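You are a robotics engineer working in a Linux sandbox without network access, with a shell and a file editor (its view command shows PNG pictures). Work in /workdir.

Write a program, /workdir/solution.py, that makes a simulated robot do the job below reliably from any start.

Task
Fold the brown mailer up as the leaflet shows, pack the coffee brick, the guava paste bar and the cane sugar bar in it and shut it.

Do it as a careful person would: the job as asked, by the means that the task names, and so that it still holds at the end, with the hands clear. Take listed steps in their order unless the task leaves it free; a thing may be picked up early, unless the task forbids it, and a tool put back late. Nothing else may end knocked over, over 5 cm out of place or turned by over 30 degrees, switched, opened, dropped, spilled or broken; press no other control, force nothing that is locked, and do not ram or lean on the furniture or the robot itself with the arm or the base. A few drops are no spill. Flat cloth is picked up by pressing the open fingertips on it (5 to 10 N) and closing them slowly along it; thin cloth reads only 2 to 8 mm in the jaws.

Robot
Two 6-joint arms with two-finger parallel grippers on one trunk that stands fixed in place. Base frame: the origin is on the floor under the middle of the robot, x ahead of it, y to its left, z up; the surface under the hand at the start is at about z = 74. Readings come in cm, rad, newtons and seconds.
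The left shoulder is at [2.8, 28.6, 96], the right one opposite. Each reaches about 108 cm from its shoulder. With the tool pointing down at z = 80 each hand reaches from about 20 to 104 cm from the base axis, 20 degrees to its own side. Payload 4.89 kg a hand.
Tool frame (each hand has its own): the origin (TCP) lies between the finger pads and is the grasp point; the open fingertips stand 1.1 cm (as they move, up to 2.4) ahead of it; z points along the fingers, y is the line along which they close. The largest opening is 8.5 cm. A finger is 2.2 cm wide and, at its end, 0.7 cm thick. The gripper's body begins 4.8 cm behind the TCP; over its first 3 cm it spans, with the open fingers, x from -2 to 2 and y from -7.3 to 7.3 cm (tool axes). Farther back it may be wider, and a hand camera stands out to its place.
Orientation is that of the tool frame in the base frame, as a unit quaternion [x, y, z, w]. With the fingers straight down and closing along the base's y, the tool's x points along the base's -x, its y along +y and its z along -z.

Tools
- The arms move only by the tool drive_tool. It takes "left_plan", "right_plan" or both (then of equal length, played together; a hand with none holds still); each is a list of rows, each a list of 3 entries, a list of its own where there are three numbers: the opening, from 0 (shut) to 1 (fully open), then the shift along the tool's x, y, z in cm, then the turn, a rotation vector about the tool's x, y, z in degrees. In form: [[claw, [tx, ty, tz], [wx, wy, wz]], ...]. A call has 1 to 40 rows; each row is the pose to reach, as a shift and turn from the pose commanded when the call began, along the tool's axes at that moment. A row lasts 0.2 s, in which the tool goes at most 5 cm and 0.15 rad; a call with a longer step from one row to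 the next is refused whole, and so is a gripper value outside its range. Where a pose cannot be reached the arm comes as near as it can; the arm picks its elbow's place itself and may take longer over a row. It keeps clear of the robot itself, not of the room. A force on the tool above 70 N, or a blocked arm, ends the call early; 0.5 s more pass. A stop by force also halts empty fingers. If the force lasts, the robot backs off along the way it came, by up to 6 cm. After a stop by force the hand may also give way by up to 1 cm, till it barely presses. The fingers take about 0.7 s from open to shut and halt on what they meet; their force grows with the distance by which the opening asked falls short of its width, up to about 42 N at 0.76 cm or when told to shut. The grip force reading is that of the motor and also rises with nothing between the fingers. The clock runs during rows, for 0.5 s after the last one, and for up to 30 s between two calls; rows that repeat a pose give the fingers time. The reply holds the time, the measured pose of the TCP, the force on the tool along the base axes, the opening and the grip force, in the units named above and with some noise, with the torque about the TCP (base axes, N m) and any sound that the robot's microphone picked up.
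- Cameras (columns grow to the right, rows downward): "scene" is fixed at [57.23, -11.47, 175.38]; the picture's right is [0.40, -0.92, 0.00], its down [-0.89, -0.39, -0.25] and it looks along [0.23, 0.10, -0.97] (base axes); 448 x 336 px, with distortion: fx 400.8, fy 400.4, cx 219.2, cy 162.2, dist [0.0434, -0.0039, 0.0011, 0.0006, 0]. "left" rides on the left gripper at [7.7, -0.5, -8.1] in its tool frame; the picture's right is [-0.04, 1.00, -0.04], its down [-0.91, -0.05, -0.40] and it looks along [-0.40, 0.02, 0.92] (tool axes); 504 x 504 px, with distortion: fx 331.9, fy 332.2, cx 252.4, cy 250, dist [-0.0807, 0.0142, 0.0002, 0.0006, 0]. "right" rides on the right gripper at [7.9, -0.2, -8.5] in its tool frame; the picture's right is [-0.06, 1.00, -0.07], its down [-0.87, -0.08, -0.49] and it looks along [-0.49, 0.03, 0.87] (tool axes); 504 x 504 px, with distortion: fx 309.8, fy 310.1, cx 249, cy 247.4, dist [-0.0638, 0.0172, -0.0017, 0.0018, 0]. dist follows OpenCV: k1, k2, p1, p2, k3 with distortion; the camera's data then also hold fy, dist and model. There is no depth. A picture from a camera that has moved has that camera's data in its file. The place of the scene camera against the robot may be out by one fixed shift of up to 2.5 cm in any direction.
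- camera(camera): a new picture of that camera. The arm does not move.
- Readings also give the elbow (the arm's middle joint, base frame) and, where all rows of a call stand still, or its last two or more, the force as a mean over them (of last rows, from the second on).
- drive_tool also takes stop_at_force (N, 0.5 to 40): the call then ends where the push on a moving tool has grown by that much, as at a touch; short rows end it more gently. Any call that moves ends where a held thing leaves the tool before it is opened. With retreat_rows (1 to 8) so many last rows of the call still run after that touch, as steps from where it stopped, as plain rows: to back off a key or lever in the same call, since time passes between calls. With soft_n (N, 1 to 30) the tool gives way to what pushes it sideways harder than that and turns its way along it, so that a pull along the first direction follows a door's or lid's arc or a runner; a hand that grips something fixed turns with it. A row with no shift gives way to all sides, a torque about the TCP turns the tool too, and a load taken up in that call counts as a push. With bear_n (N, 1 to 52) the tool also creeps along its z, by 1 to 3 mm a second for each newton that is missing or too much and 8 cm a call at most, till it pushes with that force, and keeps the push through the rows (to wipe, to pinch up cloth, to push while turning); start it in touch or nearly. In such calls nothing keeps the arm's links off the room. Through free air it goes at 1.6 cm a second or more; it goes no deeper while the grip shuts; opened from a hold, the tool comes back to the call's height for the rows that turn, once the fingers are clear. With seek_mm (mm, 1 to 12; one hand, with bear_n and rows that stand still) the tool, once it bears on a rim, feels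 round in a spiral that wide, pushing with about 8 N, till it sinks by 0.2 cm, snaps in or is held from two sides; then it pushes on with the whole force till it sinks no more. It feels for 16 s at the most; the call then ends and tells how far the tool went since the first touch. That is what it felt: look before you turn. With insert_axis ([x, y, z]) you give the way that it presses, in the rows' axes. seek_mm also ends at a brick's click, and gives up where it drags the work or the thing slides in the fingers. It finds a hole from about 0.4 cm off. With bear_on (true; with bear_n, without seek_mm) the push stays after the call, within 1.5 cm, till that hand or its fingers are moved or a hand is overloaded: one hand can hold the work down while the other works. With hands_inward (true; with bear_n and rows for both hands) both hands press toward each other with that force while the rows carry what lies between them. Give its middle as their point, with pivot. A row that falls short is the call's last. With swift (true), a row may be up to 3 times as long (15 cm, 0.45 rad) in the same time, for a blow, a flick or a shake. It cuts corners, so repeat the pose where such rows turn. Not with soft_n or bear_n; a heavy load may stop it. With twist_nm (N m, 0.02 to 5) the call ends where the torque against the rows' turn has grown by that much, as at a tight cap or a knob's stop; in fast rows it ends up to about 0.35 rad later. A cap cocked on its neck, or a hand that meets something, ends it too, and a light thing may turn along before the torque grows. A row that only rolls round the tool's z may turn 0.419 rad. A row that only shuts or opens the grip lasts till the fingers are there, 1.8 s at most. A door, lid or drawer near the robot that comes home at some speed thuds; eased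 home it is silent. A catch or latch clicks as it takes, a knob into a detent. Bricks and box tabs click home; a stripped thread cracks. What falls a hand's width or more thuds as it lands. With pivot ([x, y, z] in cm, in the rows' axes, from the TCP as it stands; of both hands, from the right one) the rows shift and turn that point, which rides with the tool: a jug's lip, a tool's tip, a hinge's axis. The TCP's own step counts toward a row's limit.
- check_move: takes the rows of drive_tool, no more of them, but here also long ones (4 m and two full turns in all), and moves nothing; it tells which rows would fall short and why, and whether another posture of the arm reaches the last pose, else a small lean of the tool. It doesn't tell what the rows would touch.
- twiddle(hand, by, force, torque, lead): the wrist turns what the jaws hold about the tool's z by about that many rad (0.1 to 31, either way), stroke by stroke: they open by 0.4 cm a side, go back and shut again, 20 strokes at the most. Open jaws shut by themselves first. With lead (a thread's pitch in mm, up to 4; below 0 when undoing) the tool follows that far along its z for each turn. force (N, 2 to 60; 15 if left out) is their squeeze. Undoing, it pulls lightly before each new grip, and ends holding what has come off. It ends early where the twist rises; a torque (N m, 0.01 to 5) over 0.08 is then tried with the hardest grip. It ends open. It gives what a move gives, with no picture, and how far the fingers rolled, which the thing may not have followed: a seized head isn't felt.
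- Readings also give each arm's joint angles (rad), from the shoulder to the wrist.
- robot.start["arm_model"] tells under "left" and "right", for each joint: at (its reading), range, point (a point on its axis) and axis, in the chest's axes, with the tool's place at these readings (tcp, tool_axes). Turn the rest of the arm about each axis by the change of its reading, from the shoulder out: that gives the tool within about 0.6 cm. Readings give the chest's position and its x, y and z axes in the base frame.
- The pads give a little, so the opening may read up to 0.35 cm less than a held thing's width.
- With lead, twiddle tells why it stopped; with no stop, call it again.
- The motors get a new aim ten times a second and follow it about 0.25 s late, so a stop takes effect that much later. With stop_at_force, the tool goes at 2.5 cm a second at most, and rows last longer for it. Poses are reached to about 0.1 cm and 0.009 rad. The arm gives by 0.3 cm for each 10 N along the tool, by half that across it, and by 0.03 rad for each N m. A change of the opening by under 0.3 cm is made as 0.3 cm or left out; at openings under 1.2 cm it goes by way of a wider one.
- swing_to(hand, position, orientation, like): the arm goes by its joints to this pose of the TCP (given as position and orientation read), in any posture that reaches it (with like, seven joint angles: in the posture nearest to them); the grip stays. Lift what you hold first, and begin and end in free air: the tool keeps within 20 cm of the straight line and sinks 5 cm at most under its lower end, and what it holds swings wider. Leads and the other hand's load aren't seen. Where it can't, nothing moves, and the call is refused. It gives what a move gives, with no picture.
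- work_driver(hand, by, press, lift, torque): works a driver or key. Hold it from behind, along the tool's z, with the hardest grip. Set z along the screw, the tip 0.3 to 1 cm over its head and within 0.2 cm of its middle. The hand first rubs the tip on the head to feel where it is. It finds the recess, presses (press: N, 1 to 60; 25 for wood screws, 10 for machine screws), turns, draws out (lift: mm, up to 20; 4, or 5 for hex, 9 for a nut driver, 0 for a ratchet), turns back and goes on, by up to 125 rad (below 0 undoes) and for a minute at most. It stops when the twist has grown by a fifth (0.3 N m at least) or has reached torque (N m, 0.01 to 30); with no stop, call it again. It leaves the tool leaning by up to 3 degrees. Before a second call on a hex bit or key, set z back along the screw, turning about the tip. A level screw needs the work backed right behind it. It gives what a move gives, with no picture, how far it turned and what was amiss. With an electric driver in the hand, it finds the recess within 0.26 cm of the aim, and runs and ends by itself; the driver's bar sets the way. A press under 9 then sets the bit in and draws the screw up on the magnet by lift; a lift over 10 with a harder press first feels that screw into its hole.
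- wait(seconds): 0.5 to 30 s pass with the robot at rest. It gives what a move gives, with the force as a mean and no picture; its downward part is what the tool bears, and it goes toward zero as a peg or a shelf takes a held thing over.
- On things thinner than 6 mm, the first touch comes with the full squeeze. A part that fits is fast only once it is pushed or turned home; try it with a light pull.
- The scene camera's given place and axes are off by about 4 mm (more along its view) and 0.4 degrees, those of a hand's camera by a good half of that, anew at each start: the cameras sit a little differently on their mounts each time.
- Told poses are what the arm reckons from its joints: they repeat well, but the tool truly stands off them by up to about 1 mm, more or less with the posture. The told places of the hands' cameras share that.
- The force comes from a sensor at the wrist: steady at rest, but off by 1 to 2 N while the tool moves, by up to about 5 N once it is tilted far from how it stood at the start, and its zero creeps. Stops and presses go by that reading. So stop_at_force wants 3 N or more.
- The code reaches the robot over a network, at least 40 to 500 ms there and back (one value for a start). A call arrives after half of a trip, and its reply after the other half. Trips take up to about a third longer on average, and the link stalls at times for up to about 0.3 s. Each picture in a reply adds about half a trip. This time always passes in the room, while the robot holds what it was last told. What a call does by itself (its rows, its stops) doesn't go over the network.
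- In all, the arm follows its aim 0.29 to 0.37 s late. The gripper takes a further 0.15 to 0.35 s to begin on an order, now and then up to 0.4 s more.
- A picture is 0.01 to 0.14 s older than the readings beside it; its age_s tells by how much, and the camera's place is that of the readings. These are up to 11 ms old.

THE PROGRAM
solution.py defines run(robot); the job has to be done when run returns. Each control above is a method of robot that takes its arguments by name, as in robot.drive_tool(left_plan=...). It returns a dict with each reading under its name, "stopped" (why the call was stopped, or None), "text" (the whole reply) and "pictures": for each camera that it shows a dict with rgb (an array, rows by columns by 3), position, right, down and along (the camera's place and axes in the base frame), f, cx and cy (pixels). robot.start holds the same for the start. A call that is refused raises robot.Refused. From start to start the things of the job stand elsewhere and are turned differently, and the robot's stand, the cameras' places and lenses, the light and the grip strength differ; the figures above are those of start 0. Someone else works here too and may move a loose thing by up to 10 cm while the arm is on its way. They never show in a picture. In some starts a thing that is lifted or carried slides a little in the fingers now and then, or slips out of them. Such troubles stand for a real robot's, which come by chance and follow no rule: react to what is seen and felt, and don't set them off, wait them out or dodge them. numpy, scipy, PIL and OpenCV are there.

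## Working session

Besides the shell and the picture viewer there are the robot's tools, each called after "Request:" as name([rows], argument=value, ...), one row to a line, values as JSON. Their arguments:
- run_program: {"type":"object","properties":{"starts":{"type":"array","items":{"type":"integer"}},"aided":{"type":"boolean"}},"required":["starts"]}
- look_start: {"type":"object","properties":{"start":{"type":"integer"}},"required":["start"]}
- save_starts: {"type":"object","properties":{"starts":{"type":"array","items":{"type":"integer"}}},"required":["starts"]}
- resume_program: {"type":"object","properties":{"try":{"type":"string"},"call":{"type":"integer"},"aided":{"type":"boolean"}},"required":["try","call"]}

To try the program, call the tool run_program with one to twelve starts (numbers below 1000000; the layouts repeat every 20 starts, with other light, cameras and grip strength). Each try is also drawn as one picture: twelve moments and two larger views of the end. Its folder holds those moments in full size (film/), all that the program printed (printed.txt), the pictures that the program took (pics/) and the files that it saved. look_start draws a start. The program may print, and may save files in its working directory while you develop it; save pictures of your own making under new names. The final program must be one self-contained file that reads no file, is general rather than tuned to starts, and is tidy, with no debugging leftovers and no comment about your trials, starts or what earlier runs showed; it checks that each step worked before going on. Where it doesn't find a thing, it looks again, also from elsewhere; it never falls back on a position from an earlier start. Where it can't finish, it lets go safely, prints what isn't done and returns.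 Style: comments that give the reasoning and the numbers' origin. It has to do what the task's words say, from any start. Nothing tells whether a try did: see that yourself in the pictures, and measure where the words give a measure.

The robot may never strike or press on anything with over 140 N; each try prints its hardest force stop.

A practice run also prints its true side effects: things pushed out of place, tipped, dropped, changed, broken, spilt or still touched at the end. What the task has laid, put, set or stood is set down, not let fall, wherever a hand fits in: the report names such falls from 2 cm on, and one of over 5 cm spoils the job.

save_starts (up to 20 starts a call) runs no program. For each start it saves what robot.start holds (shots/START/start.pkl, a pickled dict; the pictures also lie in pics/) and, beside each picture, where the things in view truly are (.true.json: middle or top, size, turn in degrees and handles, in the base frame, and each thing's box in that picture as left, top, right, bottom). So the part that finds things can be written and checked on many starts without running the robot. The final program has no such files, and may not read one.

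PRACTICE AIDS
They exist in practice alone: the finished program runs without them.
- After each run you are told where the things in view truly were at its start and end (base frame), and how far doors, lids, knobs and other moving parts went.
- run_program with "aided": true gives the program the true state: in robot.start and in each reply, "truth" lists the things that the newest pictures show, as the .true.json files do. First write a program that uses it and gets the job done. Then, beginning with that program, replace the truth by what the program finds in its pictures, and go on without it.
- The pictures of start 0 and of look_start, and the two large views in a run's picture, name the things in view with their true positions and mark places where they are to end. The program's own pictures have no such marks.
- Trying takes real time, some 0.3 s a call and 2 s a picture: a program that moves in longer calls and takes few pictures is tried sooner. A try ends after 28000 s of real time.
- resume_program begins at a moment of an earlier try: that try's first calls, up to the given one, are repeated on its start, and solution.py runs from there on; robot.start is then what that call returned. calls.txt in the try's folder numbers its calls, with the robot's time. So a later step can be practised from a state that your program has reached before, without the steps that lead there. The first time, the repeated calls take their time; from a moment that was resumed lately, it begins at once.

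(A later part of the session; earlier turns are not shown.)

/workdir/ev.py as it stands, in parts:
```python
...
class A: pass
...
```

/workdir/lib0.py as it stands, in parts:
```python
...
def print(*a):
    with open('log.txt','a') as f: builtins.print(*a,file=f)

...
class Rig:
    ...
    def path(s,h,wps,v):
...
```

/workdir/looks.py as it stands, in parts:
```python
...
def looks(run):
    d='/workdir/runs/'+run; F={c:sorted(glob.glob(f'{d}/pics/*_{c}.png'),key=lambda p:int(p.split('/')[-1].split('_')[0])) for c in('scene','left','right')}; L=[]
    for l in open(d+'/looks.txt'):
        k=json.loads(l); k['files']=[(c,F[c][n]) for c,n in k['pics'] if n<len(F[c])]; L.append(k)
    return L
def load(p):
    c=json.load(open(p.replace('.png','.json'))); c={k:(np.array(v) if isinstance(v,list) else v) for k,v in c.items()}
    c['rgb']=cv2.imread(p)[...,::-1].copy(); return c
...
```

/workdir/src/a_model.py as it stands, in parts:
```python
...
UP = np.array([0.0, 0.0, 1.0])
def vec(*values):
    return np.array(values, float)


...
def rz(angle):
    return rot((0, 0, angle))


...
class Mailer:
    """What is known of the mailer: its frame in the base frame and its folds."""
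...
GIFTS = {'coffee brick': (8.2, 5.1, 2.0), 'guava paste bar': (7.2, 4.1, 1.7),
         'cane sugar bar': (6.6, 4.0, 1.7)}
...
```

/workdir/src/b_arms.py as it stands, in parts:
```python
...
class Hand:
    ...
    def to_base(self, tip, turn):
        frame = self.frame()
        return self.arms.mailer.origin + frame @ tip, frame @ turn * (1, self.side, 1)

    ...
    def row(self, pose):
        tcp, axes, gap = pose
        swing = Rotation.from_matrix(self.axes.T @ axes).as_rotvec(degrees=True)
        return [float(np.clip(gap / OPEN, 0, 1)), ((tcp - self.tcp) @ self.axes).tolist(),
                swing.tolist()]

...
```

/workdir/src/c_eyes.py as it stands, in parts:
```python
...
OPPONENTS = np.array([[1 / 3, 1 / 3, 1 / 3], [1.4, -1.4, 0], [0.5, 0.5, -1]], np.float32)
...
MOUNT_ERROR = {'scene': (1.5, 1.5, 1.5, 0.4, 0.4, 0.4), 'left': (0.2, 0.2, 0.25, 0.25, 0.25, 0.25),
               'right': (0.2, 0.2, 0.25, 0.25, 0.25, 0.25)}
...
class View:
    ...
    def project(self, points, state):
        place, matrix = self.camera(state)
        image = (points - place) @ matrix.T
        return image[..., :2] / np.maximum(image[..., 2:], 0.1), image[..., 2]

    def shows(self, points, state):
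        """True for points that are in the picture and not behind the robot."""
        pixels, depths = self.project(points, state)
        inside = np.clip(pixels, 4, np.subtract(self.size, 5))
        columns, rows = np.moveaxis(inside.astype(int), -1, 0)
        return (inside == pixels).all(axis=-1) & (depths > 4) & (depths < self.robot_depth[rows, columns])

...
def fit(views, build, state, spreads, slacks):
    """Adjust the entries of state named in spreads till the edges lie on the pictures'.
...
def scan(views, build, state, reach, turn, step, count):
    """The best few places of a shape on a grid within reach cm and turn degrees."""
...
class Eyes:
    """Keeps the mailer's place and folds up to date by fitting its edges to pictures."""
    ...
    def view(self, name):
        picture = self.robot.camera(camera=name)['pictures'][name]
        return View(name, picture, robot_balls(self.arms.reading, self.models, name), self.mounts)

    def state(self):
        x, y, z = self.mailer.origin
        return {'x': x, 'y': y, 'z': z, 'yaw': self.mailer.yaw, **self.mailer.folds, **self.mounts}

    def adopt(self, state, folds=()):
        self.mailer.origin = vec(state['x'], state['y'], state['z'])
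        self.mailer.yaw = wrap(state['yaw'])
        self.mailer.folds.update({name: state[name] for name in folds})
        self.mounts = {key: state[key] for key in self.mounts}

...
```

```bash
cd /workdir && cat src/z_dev.py && cat build.sh && cat ed.py && cat ev.py && cat evall.py && cat lg.sh && ls && ls tries | tail -30
```

```text
# ======================= development only =======================
import sys, json, time, traceback, builtins
np.set_printoptions(precision=2, suppress=True, linewidth=200)
def log(*a):
    with open('log.txt','a') as f: builtins.print(*a,file=f)
NAMES={'front':'front wall','back':'back wall','lid':'lid','tuck':'tuck flap'}
for _t,_w in(('+','right'),('-','left')):
    NAMES.update({'outer'+_t:_w+' outer wall','top'+_t:_w+' wall top','inner'+_t:_w+' inner wall','front ear'+_t:_w+' front ear','back ear'+_t:_w+' back ear','wing'+_t:_w+' lid wing'})
FINE={}
def _where():
    f=sys._getframe(2)
    while f and type(f.f_locals.get('self')).__name__!='Job': f=f.f_back
    return '%s:%d'%(f.f_code.co_name,f.f_lineno-f.f_code.co_firstlineno) if f else '?'
class Spy:
    def __init__(s,robot):
        s.r=robot; s.start=robot.start; s.Refused=robot.Refused; s.n=0; s.T={}; s.fresh=set(); s.pics=[]; s.count={}; s.job=None; s.live={}; s.held={}
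        if 'left_position' not in s.start: s.start=s.wait(seconds=0.5)
        s.note(robot.start)
    def note(s,r):
        for t in r.get('truth') or []: s.T[t['name']]=t; s.fresh.add(t['name'])
    def wait(s,**k): s.n+=1; return s.r.wait(**k)
    def camera(s,camera):
        s.n+=1; r=s.r.camera(camera=camera); s.note(r); k=s.count[camera]=s.count.get(camera,0)+1; s.pics.append((camera,k)); return r
    def drive_tool(s,**k):
        s.n+=1; r=s.r.drive_tool(**k); a=s.job.arms; a.reading=r; o=[]
        for h in a.hands:
            if h.name+'_plan' in k or h.leave:
                tcp,ax=h.measured(); t=h.from_base(tcp+ax[:,2]*ahead(min(h.width(),8.5)),ax)[0]; f=h.force()
                old=s.held.get(h.name); mv=h.name+'_plan' in k
                if mv or old is None or abs(old-f).max()>3: o.append('%s %.2f %.2f %.2f F%.0f %.0f %.0f g%.2f'%(h.name[0] if mv else '('+h.name[0],*t,*(f.round()+0),h.width())); s.held[h.name]=f
        x=[('LEFT' if 'left the tool' in l else 'TOUCH' if 'changed by as much' in l else l[:110]) for l in r['text'].split('\n') if not l.startswith(('stops so far','t:','left_','right_','chest','left joints','right joints'))]
        T={t['name']:t for t in r.get('truth') or []}
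        for key,v in NAMES.items():
            t=T.get('brown mailer '+v)
            if t and abs(t['now']-s.live.get(key,0))>2: s.live[key]=t['now']; o.append('%s=%.0f'%(_short(key),t['now']))
        t=T.get('brown mailer')
        if t:
            p=np.r_[a.mailer.from_base(t['centre'])[:2],wrap(t['yaw']-a.mailer.yaw)/4,t['tilt']/6]
            if abs(p-s.live.get('p',p*0)).max()>.3 and abs(p).max()>.3 and s.n>2: o.append('M %.1f %.1f y%.0f t%.0f'%(*p[:2],p[2]*4,p[3]*6)); s.live['p']=p
        log(' ',s.n,_where(),*o,*(['!!']+x if x else []))
        return r
    def truth(s):
        o={}
        if 'brown mailer' in s.fresh:
            m=s.T['brown mailer']; yaw=m['yaw']; num=den=0
            for n,p in {'left outer wall':(-9.33,0),'right outer wall':(9.33,0),'front wall':(0,-5.15),'back wall':(0,5.15)}.items():
                n='brown mailer '+n
                if n in s.fresh:
                    q=(rz(-yaw)@(np.array(s.T[n]['pivot'])-m['centre']))[:2]; num+=p[0]*q[1]-p[1]*q[0]; den+=p[0]**2+p[1]**2
            o=dict(origin=[*m['centre'][:2],m['centre'][2]-.15],yaw=yaw+(np.clip(np.degrees(num/den),-.5,.5) if den else 0),tilt=m['tilt'])
        o['folds']={k:s.T['brown mailer '+v]['now'] for k,v in NAMES.items() if 'brown mailer '+v in s.fresh}
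        o['gifts']={n:{k:s.T[n][k] for k in('centre','yaw','size','tilt')} for n in GIFTS if n in s.fresh}
        return o
    def record(s,kind,before,**k):
        a=s.job.arms; t=s.truth()
        d=dict(kind=kind,n=s.n,where=_where(),pics=s.pics,truth=t,before=before,reading={q:v for q,v in a.reading.items() if q.startswith(('left_','right_','chest'))},**k)
        with open('looks.txt','a') as f: f.write(json.dumps(d,default=lambda x:np.asarray(x).tolist())+'\n')
        s.pics=[]; s.fresh=set(); return t
def _state(m): return dict(origin=m.origin.tolist(),yaw=float(m.yaw),folds=dict(m.folds))
def _short(k): return ''.join(w[0] if ' ' in k and i==0 else w for i,w in enumerate(k.split()))
class TruthEyes:
    def __init__(s,robot,arms,mailer): s.robot,s.arms,s.mailer=robot,arms,mailer; s.seen={}
    def view(s,n): s.robot.camera(camera=n)
    def find_blank(s):
        s.robot.fresh=set(); s.view('scene'); t=s.robot.record('blank',_state(s.mailer)); s.mailer.origin=np.array(t['origin']); s.mailer.yaw=t['yaw']
    def calibrate(s,v): s.view('scene'); s.apply(s.robot.record('calibrate',_state(s.mailer)),{})
    def set_height(s,z): log('height',round(z-s.mailer.origin[2],2)); s.mailer.origin[2]=z
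    def apply(s,t,e):
        m=s.mailer; o=''
        if 'origin' in t:
            o='d %.1f %.1f %.1f yaw %.1f tilt %g'%(*m.from_base(t['origin']),wrap(t['yaw']-m.yaw),t['tilt']); m.origin[:2]=t['origin'][:2]; m.yaw=t['yaw']
        m.folds.update({k:t['folds'].get(k,v) for k,v in e.items()})
        log(' L',s.robot.n,_where(),o,*['%s=%.0f'%(_short(k),v) for k,v in t['folds'].items() if k in e or abs(v-s.seen.get(k,0))>2.5])
        s.seen.update({k:v for k,v in t['folds'].items() if k in e or abs(v-s.seen.get(k,0))>2.5})
    def look(s,e={}):
        for c in('scene','left','right'): s.view(c)
        s.apply(s.robot.record('look',_state(s.mailer),expected=e),e)
    def gift(s,n): t=s.robot.T[n]; log(' G',n,s.mailer.from_base(t['centre']),t['yaw'],t['size']); return Gift(n,(*t['centre'][:2],s.mailer.origin[2]),t['yaw'],t['size'])
    def find_gift(s,n): s.view('scene'); s.robot.record('gift',_state(s.mailer),name=n); return s.gift(n)
    def check_gift(s,h,g): s.view(h.name); s.robot.record('check',_state(s.mailer),name=g.name); return s.gift(g.name)
def run(robot):
    global Eyes
    spy=Spy(robot)
    if TRUTH: Eyes=TruthEyes
    job=spy.job=Job(spy); go=job.arms.go
    def fine(*a,**k):
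        globals()['MOST_ROWS']=FINE.get(_where().split(':')[0],40); return go(*a,**k)
    job.arms.go=fine
    for step,*a in job.steps():
        name=' '.join([step.__name__]+[str(getattr(x,'name',x)) for x in a]); log('STEP',spy.n,name,'t=%.0f'%job.arms.reading['t'])
        try: step(*a)
        except Hindered as e:
            log('FAIL',e); print('FAIL',name,str(e)[:80]); job.eyes.look(); return
    print('done')
#!/bin/bash
cd /workdir; cat src/a_model.py src/b_arms.py $(ls src/c_eyes.py 2>/dev/null) src/d_job.py > solution.py
[ -n "$1" ] && { cat src/z_dev.py >> solution.py; echo -e "$1" >> solution.py; }
python -c "import ast;ast.parse(open('solution.py').read())"
"""from ed import *: put(file, text) replaces methods/functions of the same name (or inserts after `after`), drop(file, names), sub(file, old, new)"""
import re,ast
def _span(src,name,cls=None):
    for n in ast.walk(ast.parse(src)):
        if isinstance(n,(ast.Module,ast.ClassDef)) and (cls is None or getattr(n,'name',None)==cls):
            for m in n.body:
                if isinstance(m,(ast.FunctionDef,ast.ClassDef)) and m.name==name: return min([m.lineno]+[d.lineno for d in m.decorator_list])-1,m.end_lineno
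def put(f,text,after=None,cls=None):
    f='/workdir/src/'+f; text=text.strip('\n'); ind=re.match(' *',text).group()
    for block in re.split(r'\n+(?=%s(?:def|class) )'%ind,text):
        src=open(f).read(); L=src.split('\n'); name=re.match(r' *(?:def|class) (\w+)',block).group(1); s=_span(src,name,cls)
        if s: L[s[0]:s[1]]=block.split('\n')
        else: e=_span(src,after,cls)[1]; L[e:e]=['']*(1 if ind else 2)+block.split('\n')
        open(f,'w').write('\n'.join(L)); after=name
def drop(f,*names):
    f='/workdir/src/'+f
    for name in names:
        src=open(f).read(); L=src.split('\n'); a,b=_span(src,name)
        while b<len(L)-1 and not L[b].strip(): b+=1
        del L[a:b]; open(f,'w').write('\n'.join(L))
def sub(f,old,new):
    f='/workdir/src/'+f; s=open(f).read(); assert s.count(old)==1,(s.count(old),old); open(f,'w').write(s.replace(old,new))
"""offline replay of recorded looks with the real Eyes: python ev.py 041_start104 [first last] ; env D=i,j draws overlays"""
import os; os.environ['OMP_NUM_THREADS']=os.environ['OPENBLAS_NUM_THREADS']='1'
import sys,time,pickle,cv2,numpy as np
cv2.setNumThreads(1)
from looks import *
exec(''.join(open('/workdir/src/'+f).read() for f in('a_model.py','b_arms.py','c_eyes.py')))
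S0=pickle.load(open('/workdir/shots/0/start.pkl','rb'))
class R:
    start=S0
    def camera(s,camera): return {'pictures':{camera:load(dict(s.files)[camera])}}
class A: pass
def overlay(views,build,state,Z=2,W=260):
    o=[]
    for v in views:
        im=np.clip((np.exp(v.colour@np.linalg.inv(OPPONENTS).T)-12)*1.5,0,255).astype(np.uint8)[...,::-1]; z=Z*(2 if v.name=='scene' else 1)
        im=cv2.resize(im,None,fx=z,fy=z,interpolation=cv2.INTER_CUBIC); sh=build(state); m=v.match(sh,state,.1); c=np.array(im.shape[1::-1])/2
        if m:
            E=(v.project(sh.edges[m[0]],state)[0]+.5)*z-.5; c=(E.max((0,1))+E.min((0,1)))/2
            for e,f in zip(E,m[3]): a,b=e[0]*.7+e[1]*.3,e[0]*.3+e[1]*.7; cv2.line(im,(a*16).astype(int).tolist(),(b*16).astype(int).tolist(),(0,255,0) if f>.45 else (0,255,255) if f>.2 else (0,0,255),1,cv2.LINE_AA,4)
        o.append(cv2.getRectSubPix(im,(W*Z,W*Z),tuple(map(float,c.round()+.5))))
    return np.hstack(o)
def replay(run,lo=0,hi=999,out=print):
    r=R(); a=A(); m=Mailer((0,0,74),-90); e=Eyes(r,a,m); D=[int(x) for x in os.environ.get('D','').split(',') if x]; ims=[]; L=looks(run); res=[]
    for i,k in enumerate(L):
        r.files=k['files']; a.reading={**S0,**k['reading']}; t0=time.time(); T=k['truth']; ex=k.get('expected',{})
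        if k['kind']=='blank': e.find_blank()
        elif k['kind']=='calibrate':
            V=[]
            for c,f in k['files'][:4]:
                p=load(f); q=load(dict(k['files'][2:4])[c]); rd=dict(a.reading); ax=lambda p:np.array([p['right'],p['down'],p['along']]).T; M=ax(p)@ax(q).T
                rd[c+'_position']=M@(rd[c+'_position']-q['position'])+p['position']; rd[c+'_orientation']=(Rotation.from_matrix(M)*Rotation.from_quat(rd[c+'_orientation'])).as_quat()
                V.append(View(c,p,robot_balls(rd,e.models,c),e.mounts))
            e.calibrate(V); e.views,e.last=e.surveys[:3],e.state()
        elif k['kind']=='look' and lo<=i<=hi and T.get('tilt',0)<1.5:
            b=k['before']; m.folds.update(b['folds'])
            if np.linalg.norm(m.origin[:2]-b['origin'][:2])>.6 or abs(wrap(m.yaw-b['yaw']))>3: m.origin[:2]=b['origin'][:2]; m.yaw=b['yaw']
            e.look(ex)
        else: continue
        if i in D: ims.append(overlay(e.views,mailer_shape,e.last))
        if 'origin' not in T: continue
        d=-m.from_base(T['origin']); dy=wrap(m.yaw-T['yaw']); df={n:m.folds[n]-T['folds'][n] for n in ex if n in T['folds']}
        res.append((i,k['where'],d,dy,df,e.share,time.time()-t0))
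        out('%2d %-15s %5.2f %5.2f %5.2f y%4.1f s%.2f %.1fs'%(i,k['where'],*d,dy,e.share,time.time()-t0),*['%s %.0f%+.1f'%(n,T['folds'][n],v) for n,v in df.items()])
    if ims: cv2.imwrite('/workdir/v/a.png',np.vstack(ims))
    return res,e
if __name__=='__main__': replay(sys.argv[1],*map(int,sys.argv[2:]))
import sys,glob
from ev import *
from multiprocessing import Pool
def one(run):
    try: res,e=replay(run,out=lambda *a:0)
    except Exception as x: return run+' EXC '+repr(x)
    r=res[1:]; D=np.array([[*x[2],x[3]] for x in r]); s='%s n%d blank s%.2f d%.1f | cal s%.2f z%.2f | mean %.2f %.2f max %.2f %.2f y%.1f smin %.2f'%(run.replace('start',''),len(r),res[0][5],np.hypot(*res[0][2][:2]),r[0][5],D[0,2],*D.mean(0)[:2],*abs(D).max(0)[[0,1,3]],min(x[5] for x in r))
    for i,w,d,dy,df,sh,t in r:
        b=['%s%+.0f'%(n,v) for n,v in df.items() if abs(v)>(2 if n in('back','lid') else 7)]
        if np.hypot(*d[:2])>.27 or abs(dy)>1: b.append('pose %.2f %.2f %.1f'%(*d[:2],dy))
        if b: s+='\n     %d %s s%.2f %s'%(i,w,sh,' '.join(b))
    return s
if __name__=='__main__':
    for s in Pool(2).imap(one,[p.split('/')[-1] for a in sys.argv[1:] for p in sorted(glob.glob('runs/'+a+'*'))]): print(s)
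#!/bin/bash
# lg.sh RUN_START FROM_PATTERN [N]  : log from first match on
f=$(ls -d /workdir/runs/${1/_/_start})/log.txt; grep -m1 -A${3:-40} -- "$2" $f | grep -v "rest:4\|stand_clear" | sed 's/ g0.00//g; s/\(\.[0-9]\)0\b/\1/g' | cut -c1-${W:-170}
build.sh
ck.py
dry.py
dryall.sh
e1.py
ed.py
ev.py
evall.py
geo.py
last.sh
lg.sh
lib0.py
looks.py
model0.py
mont.py
old
pics
runs
s1.py
s2.py
s2_038.py
shots
show.py
solution.py
src
start0
t2.py
t3.py
t4.py
tab.py
v
vis0.pyls: cannot access 'tries': No such file or directory
```

```bash
cd /workdir && cat looks.py show.py mont.py && ls runs | tail -40 && ls runs/041_start100 && python - <<'E'
from looks import *
for i,k in enumerate(looks('041_start100')):
    if k['kind'] in('gift','check'): print(i,k['kind'],k['where'],k.get('name'),k['files'],k['truth']['gifts'].get(k['name']))
E
cat shots/0/pics/*scene*.true.json | python -c "
import json,sys
d=json.load(sys.stdin)
for t in (d if isinstance(d,list) else d.get('things',d)):
    if not t['name'].startswith('brown mailer '): print(t)
"
```

```text
"""recorded looks of dev runs: looks('041_start100') -> list of dicts with 'files' {camera: png}"""
import json,glob,numpy as np,cv2
def looks(run):
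    d='/workdir/runs/'+run; F={c:sorted(glob.glob(f'{d}/pics/*_{c}.png'),key=lambda p:int(p.split('/')[-1].split('_')[0])) for c in('scene','left','right')}; L=[]
    for l in open(d+'/looks.txt'):
        k=json.loads(l); k['files']=[(c,F[c][n]) for c,n in k['pics'] if n<len(F[c])]; L.append(k)
    return L
def load(p):
    c=json.load(open(p.replace('.png','.json'))); c={k:(np.array(v) if isinstance(v,list) else v) for k,v in c.items()}
    c['rgb']=cv2.imread(p)[...,::-1].copy(); return c
if __name__=='__main__':
    import sys
    for i,k in enumerate(looks(sys.argv[1])): print(i,k['kind'][:4],k['where'],len(k['files']),k['files'][0][1].split('/')[-1][:3] if k['files'] else '',end=' | ')
import sys,cv2,numpy as np
from looks import *
L=looks(sys.argv[1]); H=int(sys.argv[2]); T=[]
for i in map(int,sys.argv[3:]):
    ims=[cv2.imread(f) for c,f in L[i]['files']]; ims=[cv2.resize(m,(m.shape[1]*H//m.shape[0],H),interpolation=cv2.INTER_AREA) for m in ims]
    t=np.hstack(ims); cv2.putText(t,str(i),(3,15),0,.6,(0,255,255),2); T.append(t)
rows=[[]]
for t in T:
    if sum(j.shape[1] for j in rows[-1])+t.shape[1]>1700: rows.append([])
    rows[-1].append(t)
rows=[np.hstack(r) for r in rows]; W=max(r.shape[1] for r in rows)
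cv2.imwrite('v/a.png',np.vstack([np.pad(r,((0,0),(0,W-r.shape[1]),(0,0))) for r in rows]))
import sys,cv2,numpy as np
H=int(sys.argv[1]); ims=[cv2.imread(f) for f in sys.argv[2:]]
ims=[cv2.resize(i,(int(i.shape[1]*H/i.shape[0]),H),interpolation=cv2.INTER_AREA if H<i.shape[0] else cv2.INTER_CUBIC) for i in ims]
rows=[[]]
for i in ims:
    if sum(j.shape[1] for j in rows[-1])+i.shape[1]>1600: rows.append([])
    rows[-1].append(i)
rows=[np.hstack(r) for r in rows]; W=max(r.shape[1] for r in rows)
cv2.imwrite('/workdir/v/a.png',np.vstack([np.pad(r,((0,0),(0,W-r.shape[1]),(0,0))) for r in rows]))
021_start17
022_start17
023_start17
024_start17
025_start14
026_start14
027_start14
028_start14
029_start14
030_start14
031_start14
032_start14
033_start14
034_start14
035_start14
036_start14
037_start14
038_start14
039_start100
039_start103
039_start104
039_start106
039_start109
039_start111
039_start113
039_start119
040_start100
040_start104
040_start106
040_start107
040_start109
040_start111
040_start113
040_start119
041_start100
041_start104
041_start106
041_start107
041_start111
041_start119
calls.txt
film
film.png
log.txt
looks.txt
pics
printed.txt
solution.py
1 gift find_blank:3 coffee brick [('scene', '/workdir/runs/041_start100/pics/003_scene.png')] {'centre': [97.2, -25.0, 75.1], 'yaw': 153.0, 'size': [8.2, 5.1, 2.0], 'tilt': 0}
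2 gift find_blank:3 guava paste bar [('scene', '/workdir/runs/041_start100/pics/004_scene.png')] {'centre': [61.5, 27.2, 74.9], 'yaw': 163.0, 'size': [7.5, 4.3, 1.8], 'tilt': 0}
3 gift find_blank:3 cane sugar bar [('scene', '/workdir/runs/041_start100/pics/005_scene.png')] {'centre': [83.2, -28.2, 74.9], 'yaw': 148.0, 'size': [6.6, 4.0, 1.7], 'tilt': 0}
8 gift turn_round:8 coffee brick [('scene', '/workdir/runs/041_start100/pics/063_scene.png')] {'centre': [97.2, -25.0, 75.1], 'yaw': 153.0, 'size': [8.2, 5.1, 2.0], 'tilt': 0}
9 gift turn_round:8 guava paste bar [('scene', '/workdir/runs/041_start100/pics/064_scene.png')] {'centre': [61.5, 27.2, 74.9], 'yaw': 163.0, 'size': [7.5, 4.3, 1.8], 'tilt': 0}
10 gift turn_round:8 cane sugar bar [('scene', '/workdir/runs/041_start100/pics/065_scene.png')] {'centre': [83.2, -28.2, 74.9], 'yaw': 148.0, 'size': [6.6, 4.0, 1.7], 'tilt': 0}
28 gift pick:3 coffee brick [('scene', '/workdir/runs/041_start100/pics/298_scene.png')] {'centre': [97.2, -25.0, 75.1], 'yaw': 153.0, 'size': [8.2, 5.1, 2.0], 'tilt': 0}
29 check pick:22 coffee brick [('right', '/workdir/runs/041_start100/pics/300_right.png')] {'centre': [97.2, -25.0, 75.1], 'yaw': 153.0, 'size': [8.2, 5.1, 2.0], 'tilt': 0}
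32 gift pick:3 guava paste bar [('scene', '/workdir/runs/041_start100/pics/317_scene.png')] {'centre': [61.5, 27.2, 74.9], 'yaw': 163.0, 'size': [7.5, 4.3, 1.8], 'tilt': 0}
33 check pick:22 guava paste bar [('left', '/workdir/runs/041_start100/pics/319_left.png')] {'centre': [61.5, 27.2, 74.9], 'yaw': 163.0, 'size': [7.5, 4.3, 1.8], 'tilt': 0}
36 gift pick:3 cane sugar bar [('scene', '/workdir/runs/041_start100/pics/336_scene.png')] {'centre': [83.2, -28.2, 74.9], 'yaw': 148.0, 'size': [6.6, 4.0, 1.7], 'tilt': 0}
37 check pick:22 cane sugar bar [('right', '/workdir/runs/041_start100/pics/338_right.png')] {'centre': [83.2, -28.2, 74.9], 'yaw': 148.0, 'size': [6.6, 4.0, 1.7], 'tilt': 0}
{'name': 'brown mailer', 'centre': [72.2, 4.4, 74.2], 'size': [18.6, 10.3, 0.3], 'yaw': 93.0, 'tilt': 0, 'foot_top_z': [74.0, 74.3], 'box': [145, 154, 228, 217]}
{'name': 'coffee brick', 'centre': [97.2, -25.0, 75.1], 'size': [8.2, 5.1, 2.0], 'yaw': 153.0, 'tilt': 0, 'foot_top_z': [74.0, 76.1], 'box': [312, 123, 350, 158]}
{'name': 'guava paste bar', 'centre': [61.5, 27.2, 74.9], 'size': [7.5, 4.3, 1.8], 'yaw': 163.0, 'tilt': 0, 'foot_top_z': [74.0, 75.8], 'box': [68, 171, 103, 204]}
{'name': 'cane sugar bar', 'centre': [83.2, -28.2, 74.9], 'size': [6.6, 4.0, 1.7], 'yaw': 148.0, 'tilt': 0, 'foot_top_z': [74.0, 75.7], 'box': [309, 181, 340, 210]}
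```

```bash
cd /workdir && python - <<'E'
import cv2,glob,numpy as np
ims=[]
for s in range(20):
    f=glob.glob(f'shots/{s}/pics/*scene.png')[0]
    im=cv2.imread(f); cv2.putText(im,str(s),(5,20),0,.7,(255,255,255),2); ims.append(im)
M=np.vstack([np.hstack(ims[i*4:i*4+4]) for i in range(5)])
cv2.imwrite('v/a.png',M)
E
```

```text
(no output)
```

View /workdir/v/a.png

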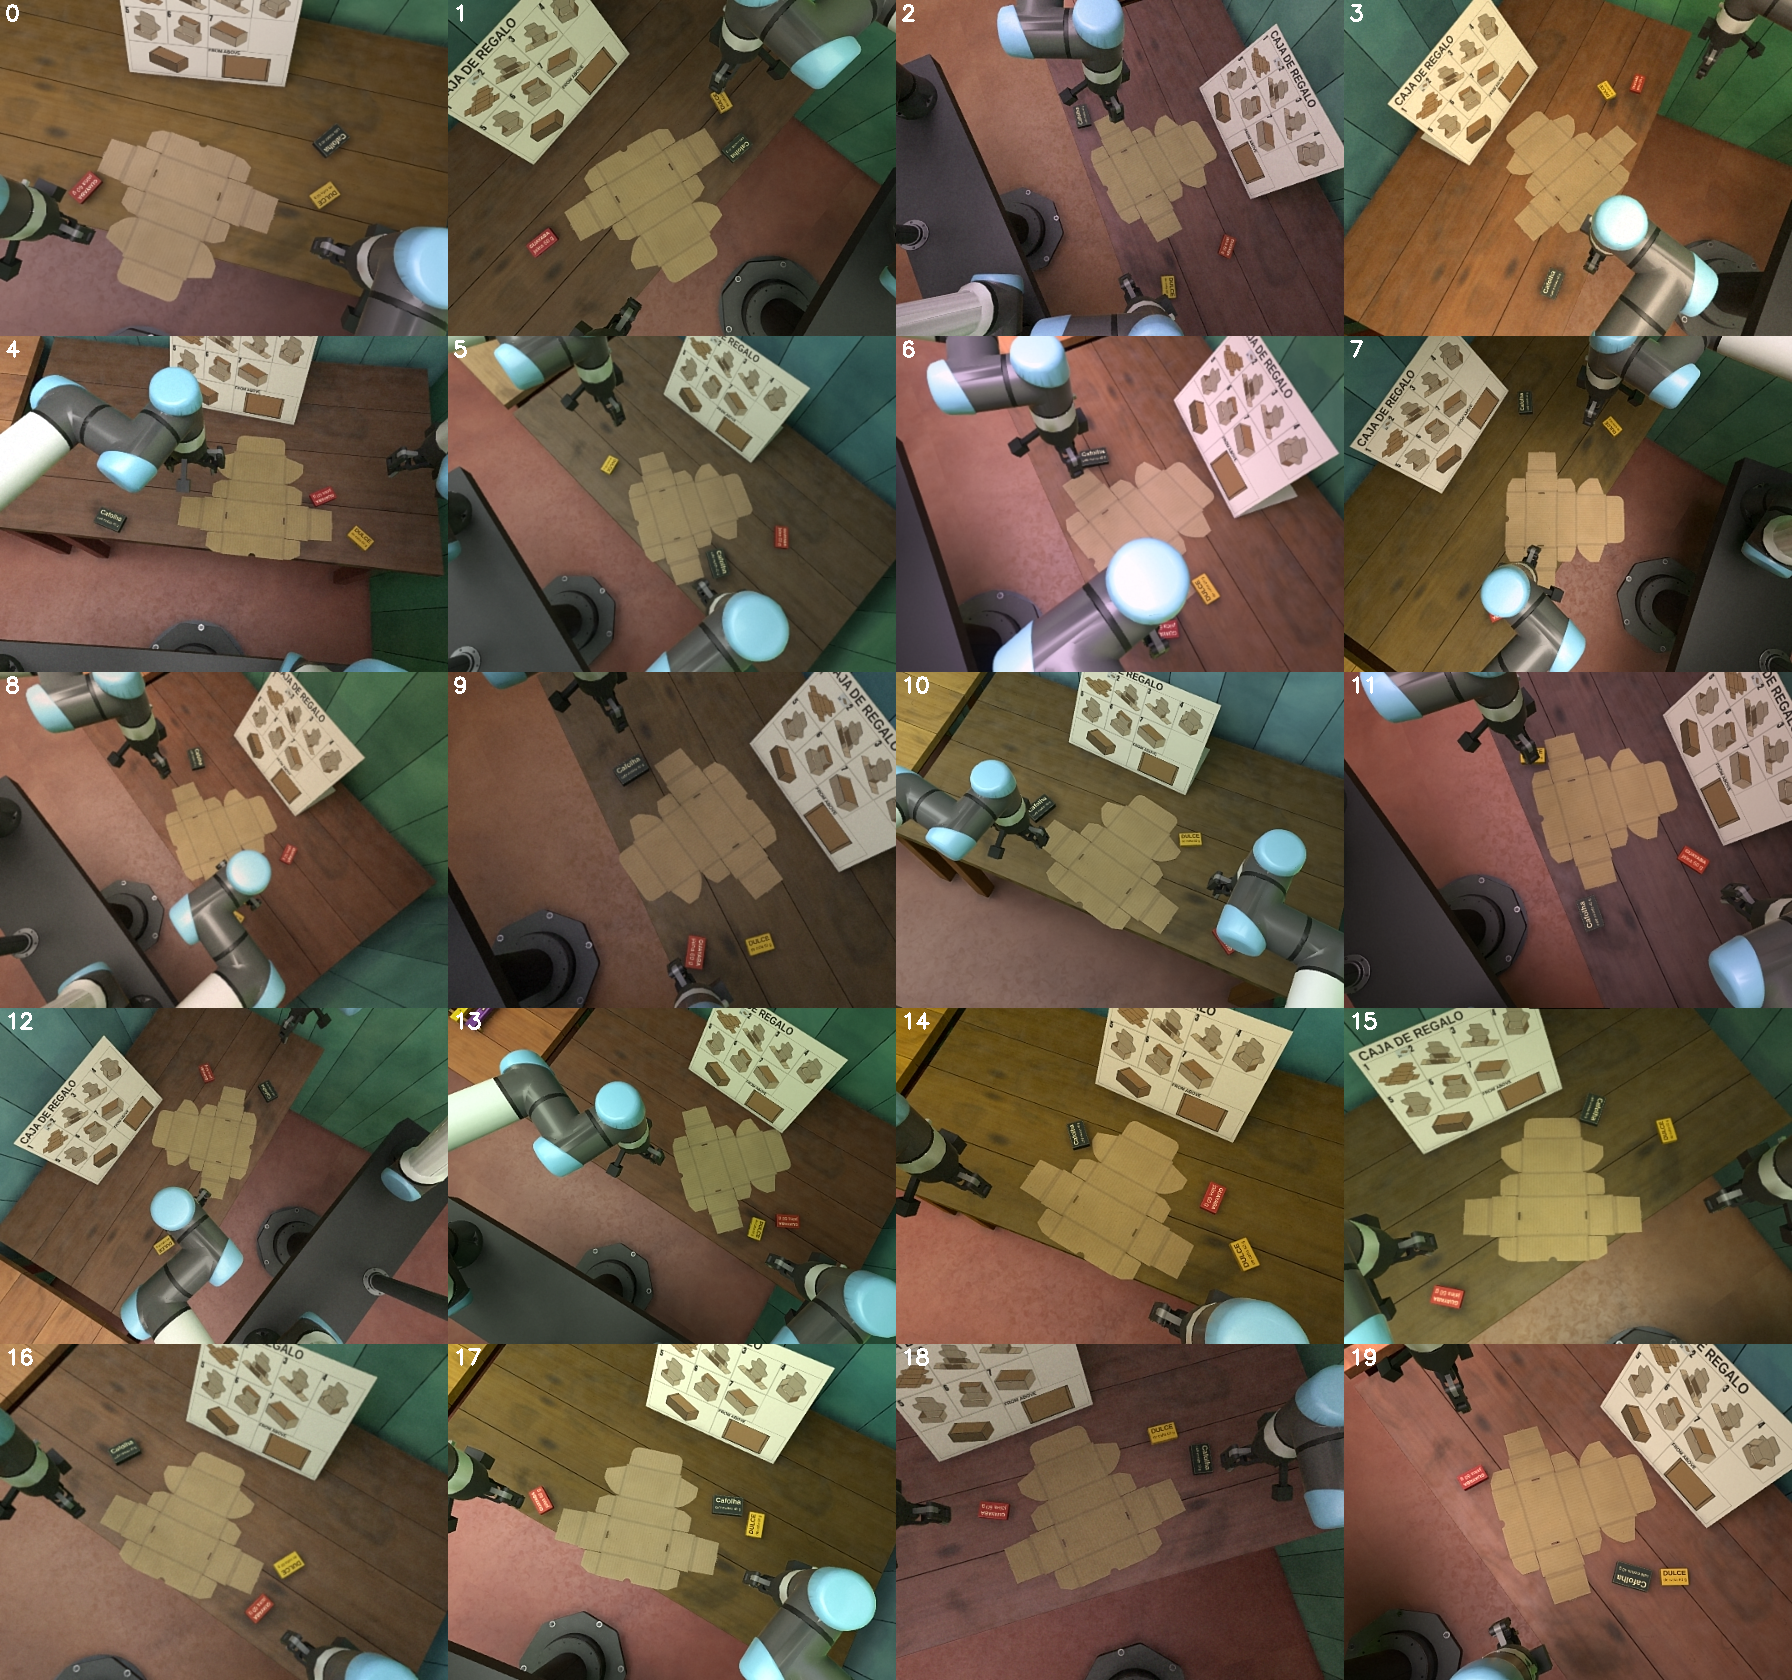

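```bash
cd /workdir && cat > gs.py <<'E'
"""saved starts as views with truth"""
from ev import *
import glob,json
def shot(s):
    S=pickle.load(open(f'/workdir/shots/{s}/start.pkl','rb')); T={}
    for f in glob.glob(f'/workdir/shots/{s}/pics/*.true.json'):
        d=json.load(open(f))
        for t in (d if isinstance(d,list) else d.get('things',d)): T[t['name']]=t
    return S,T
SHOTS=sorted(int(p.split('/')[-1]) for p in glob.glob('/workdir/shots/*') if p.split('/')[-1].isdigit())
def eyes_for(s):
    S,T=shot(s); t=T['brown mailer']; m=Mailer((*t['centre'][:2],t['foot_top_z'][0]),t['yaw']); a=A(); a.reading=S
    class Rb:
        start=S
        def camera(self,camera): return S
    e=Eyes(Rb(),a,m); v=e.view('scene')
    st=e.state(); best=scan([v],mailer_shape,st,4,0.1,0.4,1)[0]
    sh=v.axes@vec(*(st[k]-best[k] for k in 'xyz')); st.update({('scene',p):sh[p] for p in range(2)})
    st=fit([v],mailer_shape,st,{('scene',p):x for p,x in enumerate(MOUNT_ERROR['scene'])},(.8,.5,.3,.2,.12,.1)); e.adopt(st)
    return e,S,T
E
cat > /tmp/c.py <<'E'
import sys; sys.path.insert(0,'/workdir')
from gs import *
np.set_printoptions(precision=2,suppress=True,linewidth=200,sign=' ',floatmode='fixed')
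R={n:[] for n in GIFTS}; crops=[]
for s in SHOTS:
    e,S,T=eyes_for(s); v=e.view('scene'); st=e.state()
    def samp(P):
        ok=v.shows(P,st); px=v.project(P[ok],st)[0].round().astype(int); return v.colour[px[:,1],px[:,0]],ok.mean()
    g=np.array([(x,y,.3) for x in np.linspace(-8,8,17) for y in np.linspace(-10,20,31)]); card=np.median(samp(e.mailer.to_base(g))[0],0)
    o='%2d card %s'%(s,card); row=[]
    for n in GIFTS:
        if n not in T: row.append(np.zeros((70,70,3),np.uint8)); continue
        t=T[n]; P=np.array([(x,y,.5) for x in np.linspace(-.42,.42,15) for y in np.linspace(-.38,.38,9)])*t['size']@rz(t['yaw']).T+t['centre']
        c,k=samp(P)
        G=np.array([[(x,y,0) for x in np.linspace(-7,7,70)] for y in np.linspace(7,-7,70)])@rz(t['yaw']).T+t['centre']+UP*t['size'][2]/2
        im=np.clip((np.exp(v.colour@np.linalg.inv(OPPONENTS).T)-12),0,255).astype(np.uint8)[...,::-1]
        row.append(cv2.remap(im,np.float32(v.project(G,st)[0]),None,cv2.INTER_CUBIC))
        if k<.95: o+=' | %20s'%'-'; continue
        ring=np.array([(x,y,0) for x in np.linspace(-6,6,13) for y in np.linspace(-5,5,11) if abs(x)>5 or abs(y)>3.5])@rz(t['yaw']).T+t['centre']
        r=np.median(samp(ring)[0],0)
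        R[n].append(np.r_[c.mean(0)-card,c.std(0),r-card,c.mean(0)-r]); o+=' | %s'%(c.mean(0)-card)
    crops.append(np.vstack(row))
for n in R:
    a=np.array(R[n]); print(n,len(a)); print(' mean',a.mean(0)); print(' std ',a.std(0)); print(' min ',a.min(0)); print(' max ',a.max(0))
while len(crops)%17: crops.append(crops[0]*0)
cv2.imwrite('v/a.png',cv2.resize(np.vstack([np.hstack(crops[i:i+17]) for i in range(0,len(crops),17)]),None,fx=1.4,fy=1.4))
E
python /tmp/c.py
```

```text
coffee brick 27
 mean [-0.55 -0.24 -0.22  0.27  0.04  0.05 -0.56  0.10 -0.01  0.00 -0.34 -0.21]
 std  [ 0.14  0.03  0.05  0.03  0.01  0.01  0.18  0.08  0.15  0.10  0.07  0.14]
 min  [-0.95 -0.31 -0.33  0.22  0.02  0.02 -1.12 -0.04 -0.29 -0.23 -0.50 -0.58]
 max  [-0.31 -0.14 -0.12  0.33  0.08  0.07 -0.25  0.25  0.27  0.17 -0.22 -0.01]
guava paste bar 28
 mean [-0.21  0.64  0.07  0.17  0.17  0.07 -0.51  0.11 -0.02  0.30  0.54  0.09]
 std  [ 0.10  0.08  0.07  0.02  0.03  0.02  0.13  0.09  0.14  0.08  0.11  0.16]
 min  [-0.45  0.46 -0.06  0.13  0.11  0.04 -0.74 -0.03 -0.29  0.10  0.30 -0.27]
 max  [-0.02  0.80  0.24  0.21  0.24  0.12 -0.16  0.29  0.30  0.45  0.73  0.43]
cane sugar bar 27
 mean [-0.19  0.06  0.62  0.12  0.02  0.12 -0.62  0.10  0.02  0.43 -0.04  0.60]
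 std  [ 0.09  0.03  0.14  0.02  0.01  0.03  0.13  0.08  0.15  0.09  0.09  0.17]
 min  [-0.43  0.02  0.30  0.09  0.01  0.05 -0.98 -0.03 -0.25  0.30 -0.22  0.24]
 max  [ 0.06  0.12  0.93  0.17  0.04  0.20 -0.27  0.26  0.31  0.61  0.10  0.96]
```

View /workdir/v/a.png

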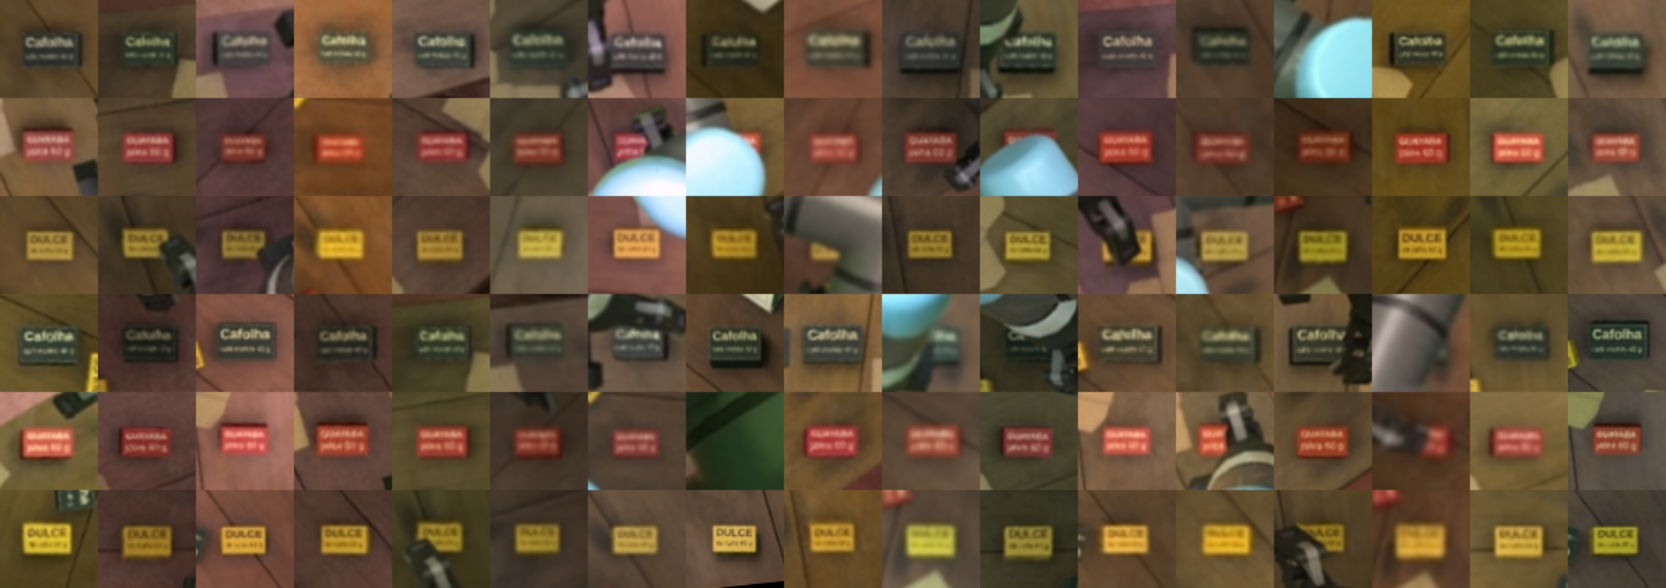

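```bash
cd /workdir && python - <<'E'
from looks import *
import glob
ims=[]
for r in sorted(glob.glob('runs/04*'))+sorted(glob.glob('runs/039*')):
    for k in looks(r.split('/')[-1]):
        if k['kind']=='check': ims.append(k['files'][-1][1])
print(len(ims))
L=looks('041_start100')
import os
fs=ims[:12]+[dict(L[i]['files'])[c] for i,c in((30,'right'),(31,'right'),(34,'left'),(35,'left'),(38,'right'),(39,'right'))]
os.system('python mont.py 260 '+' '.join(fs))
E
```

```text
18
```

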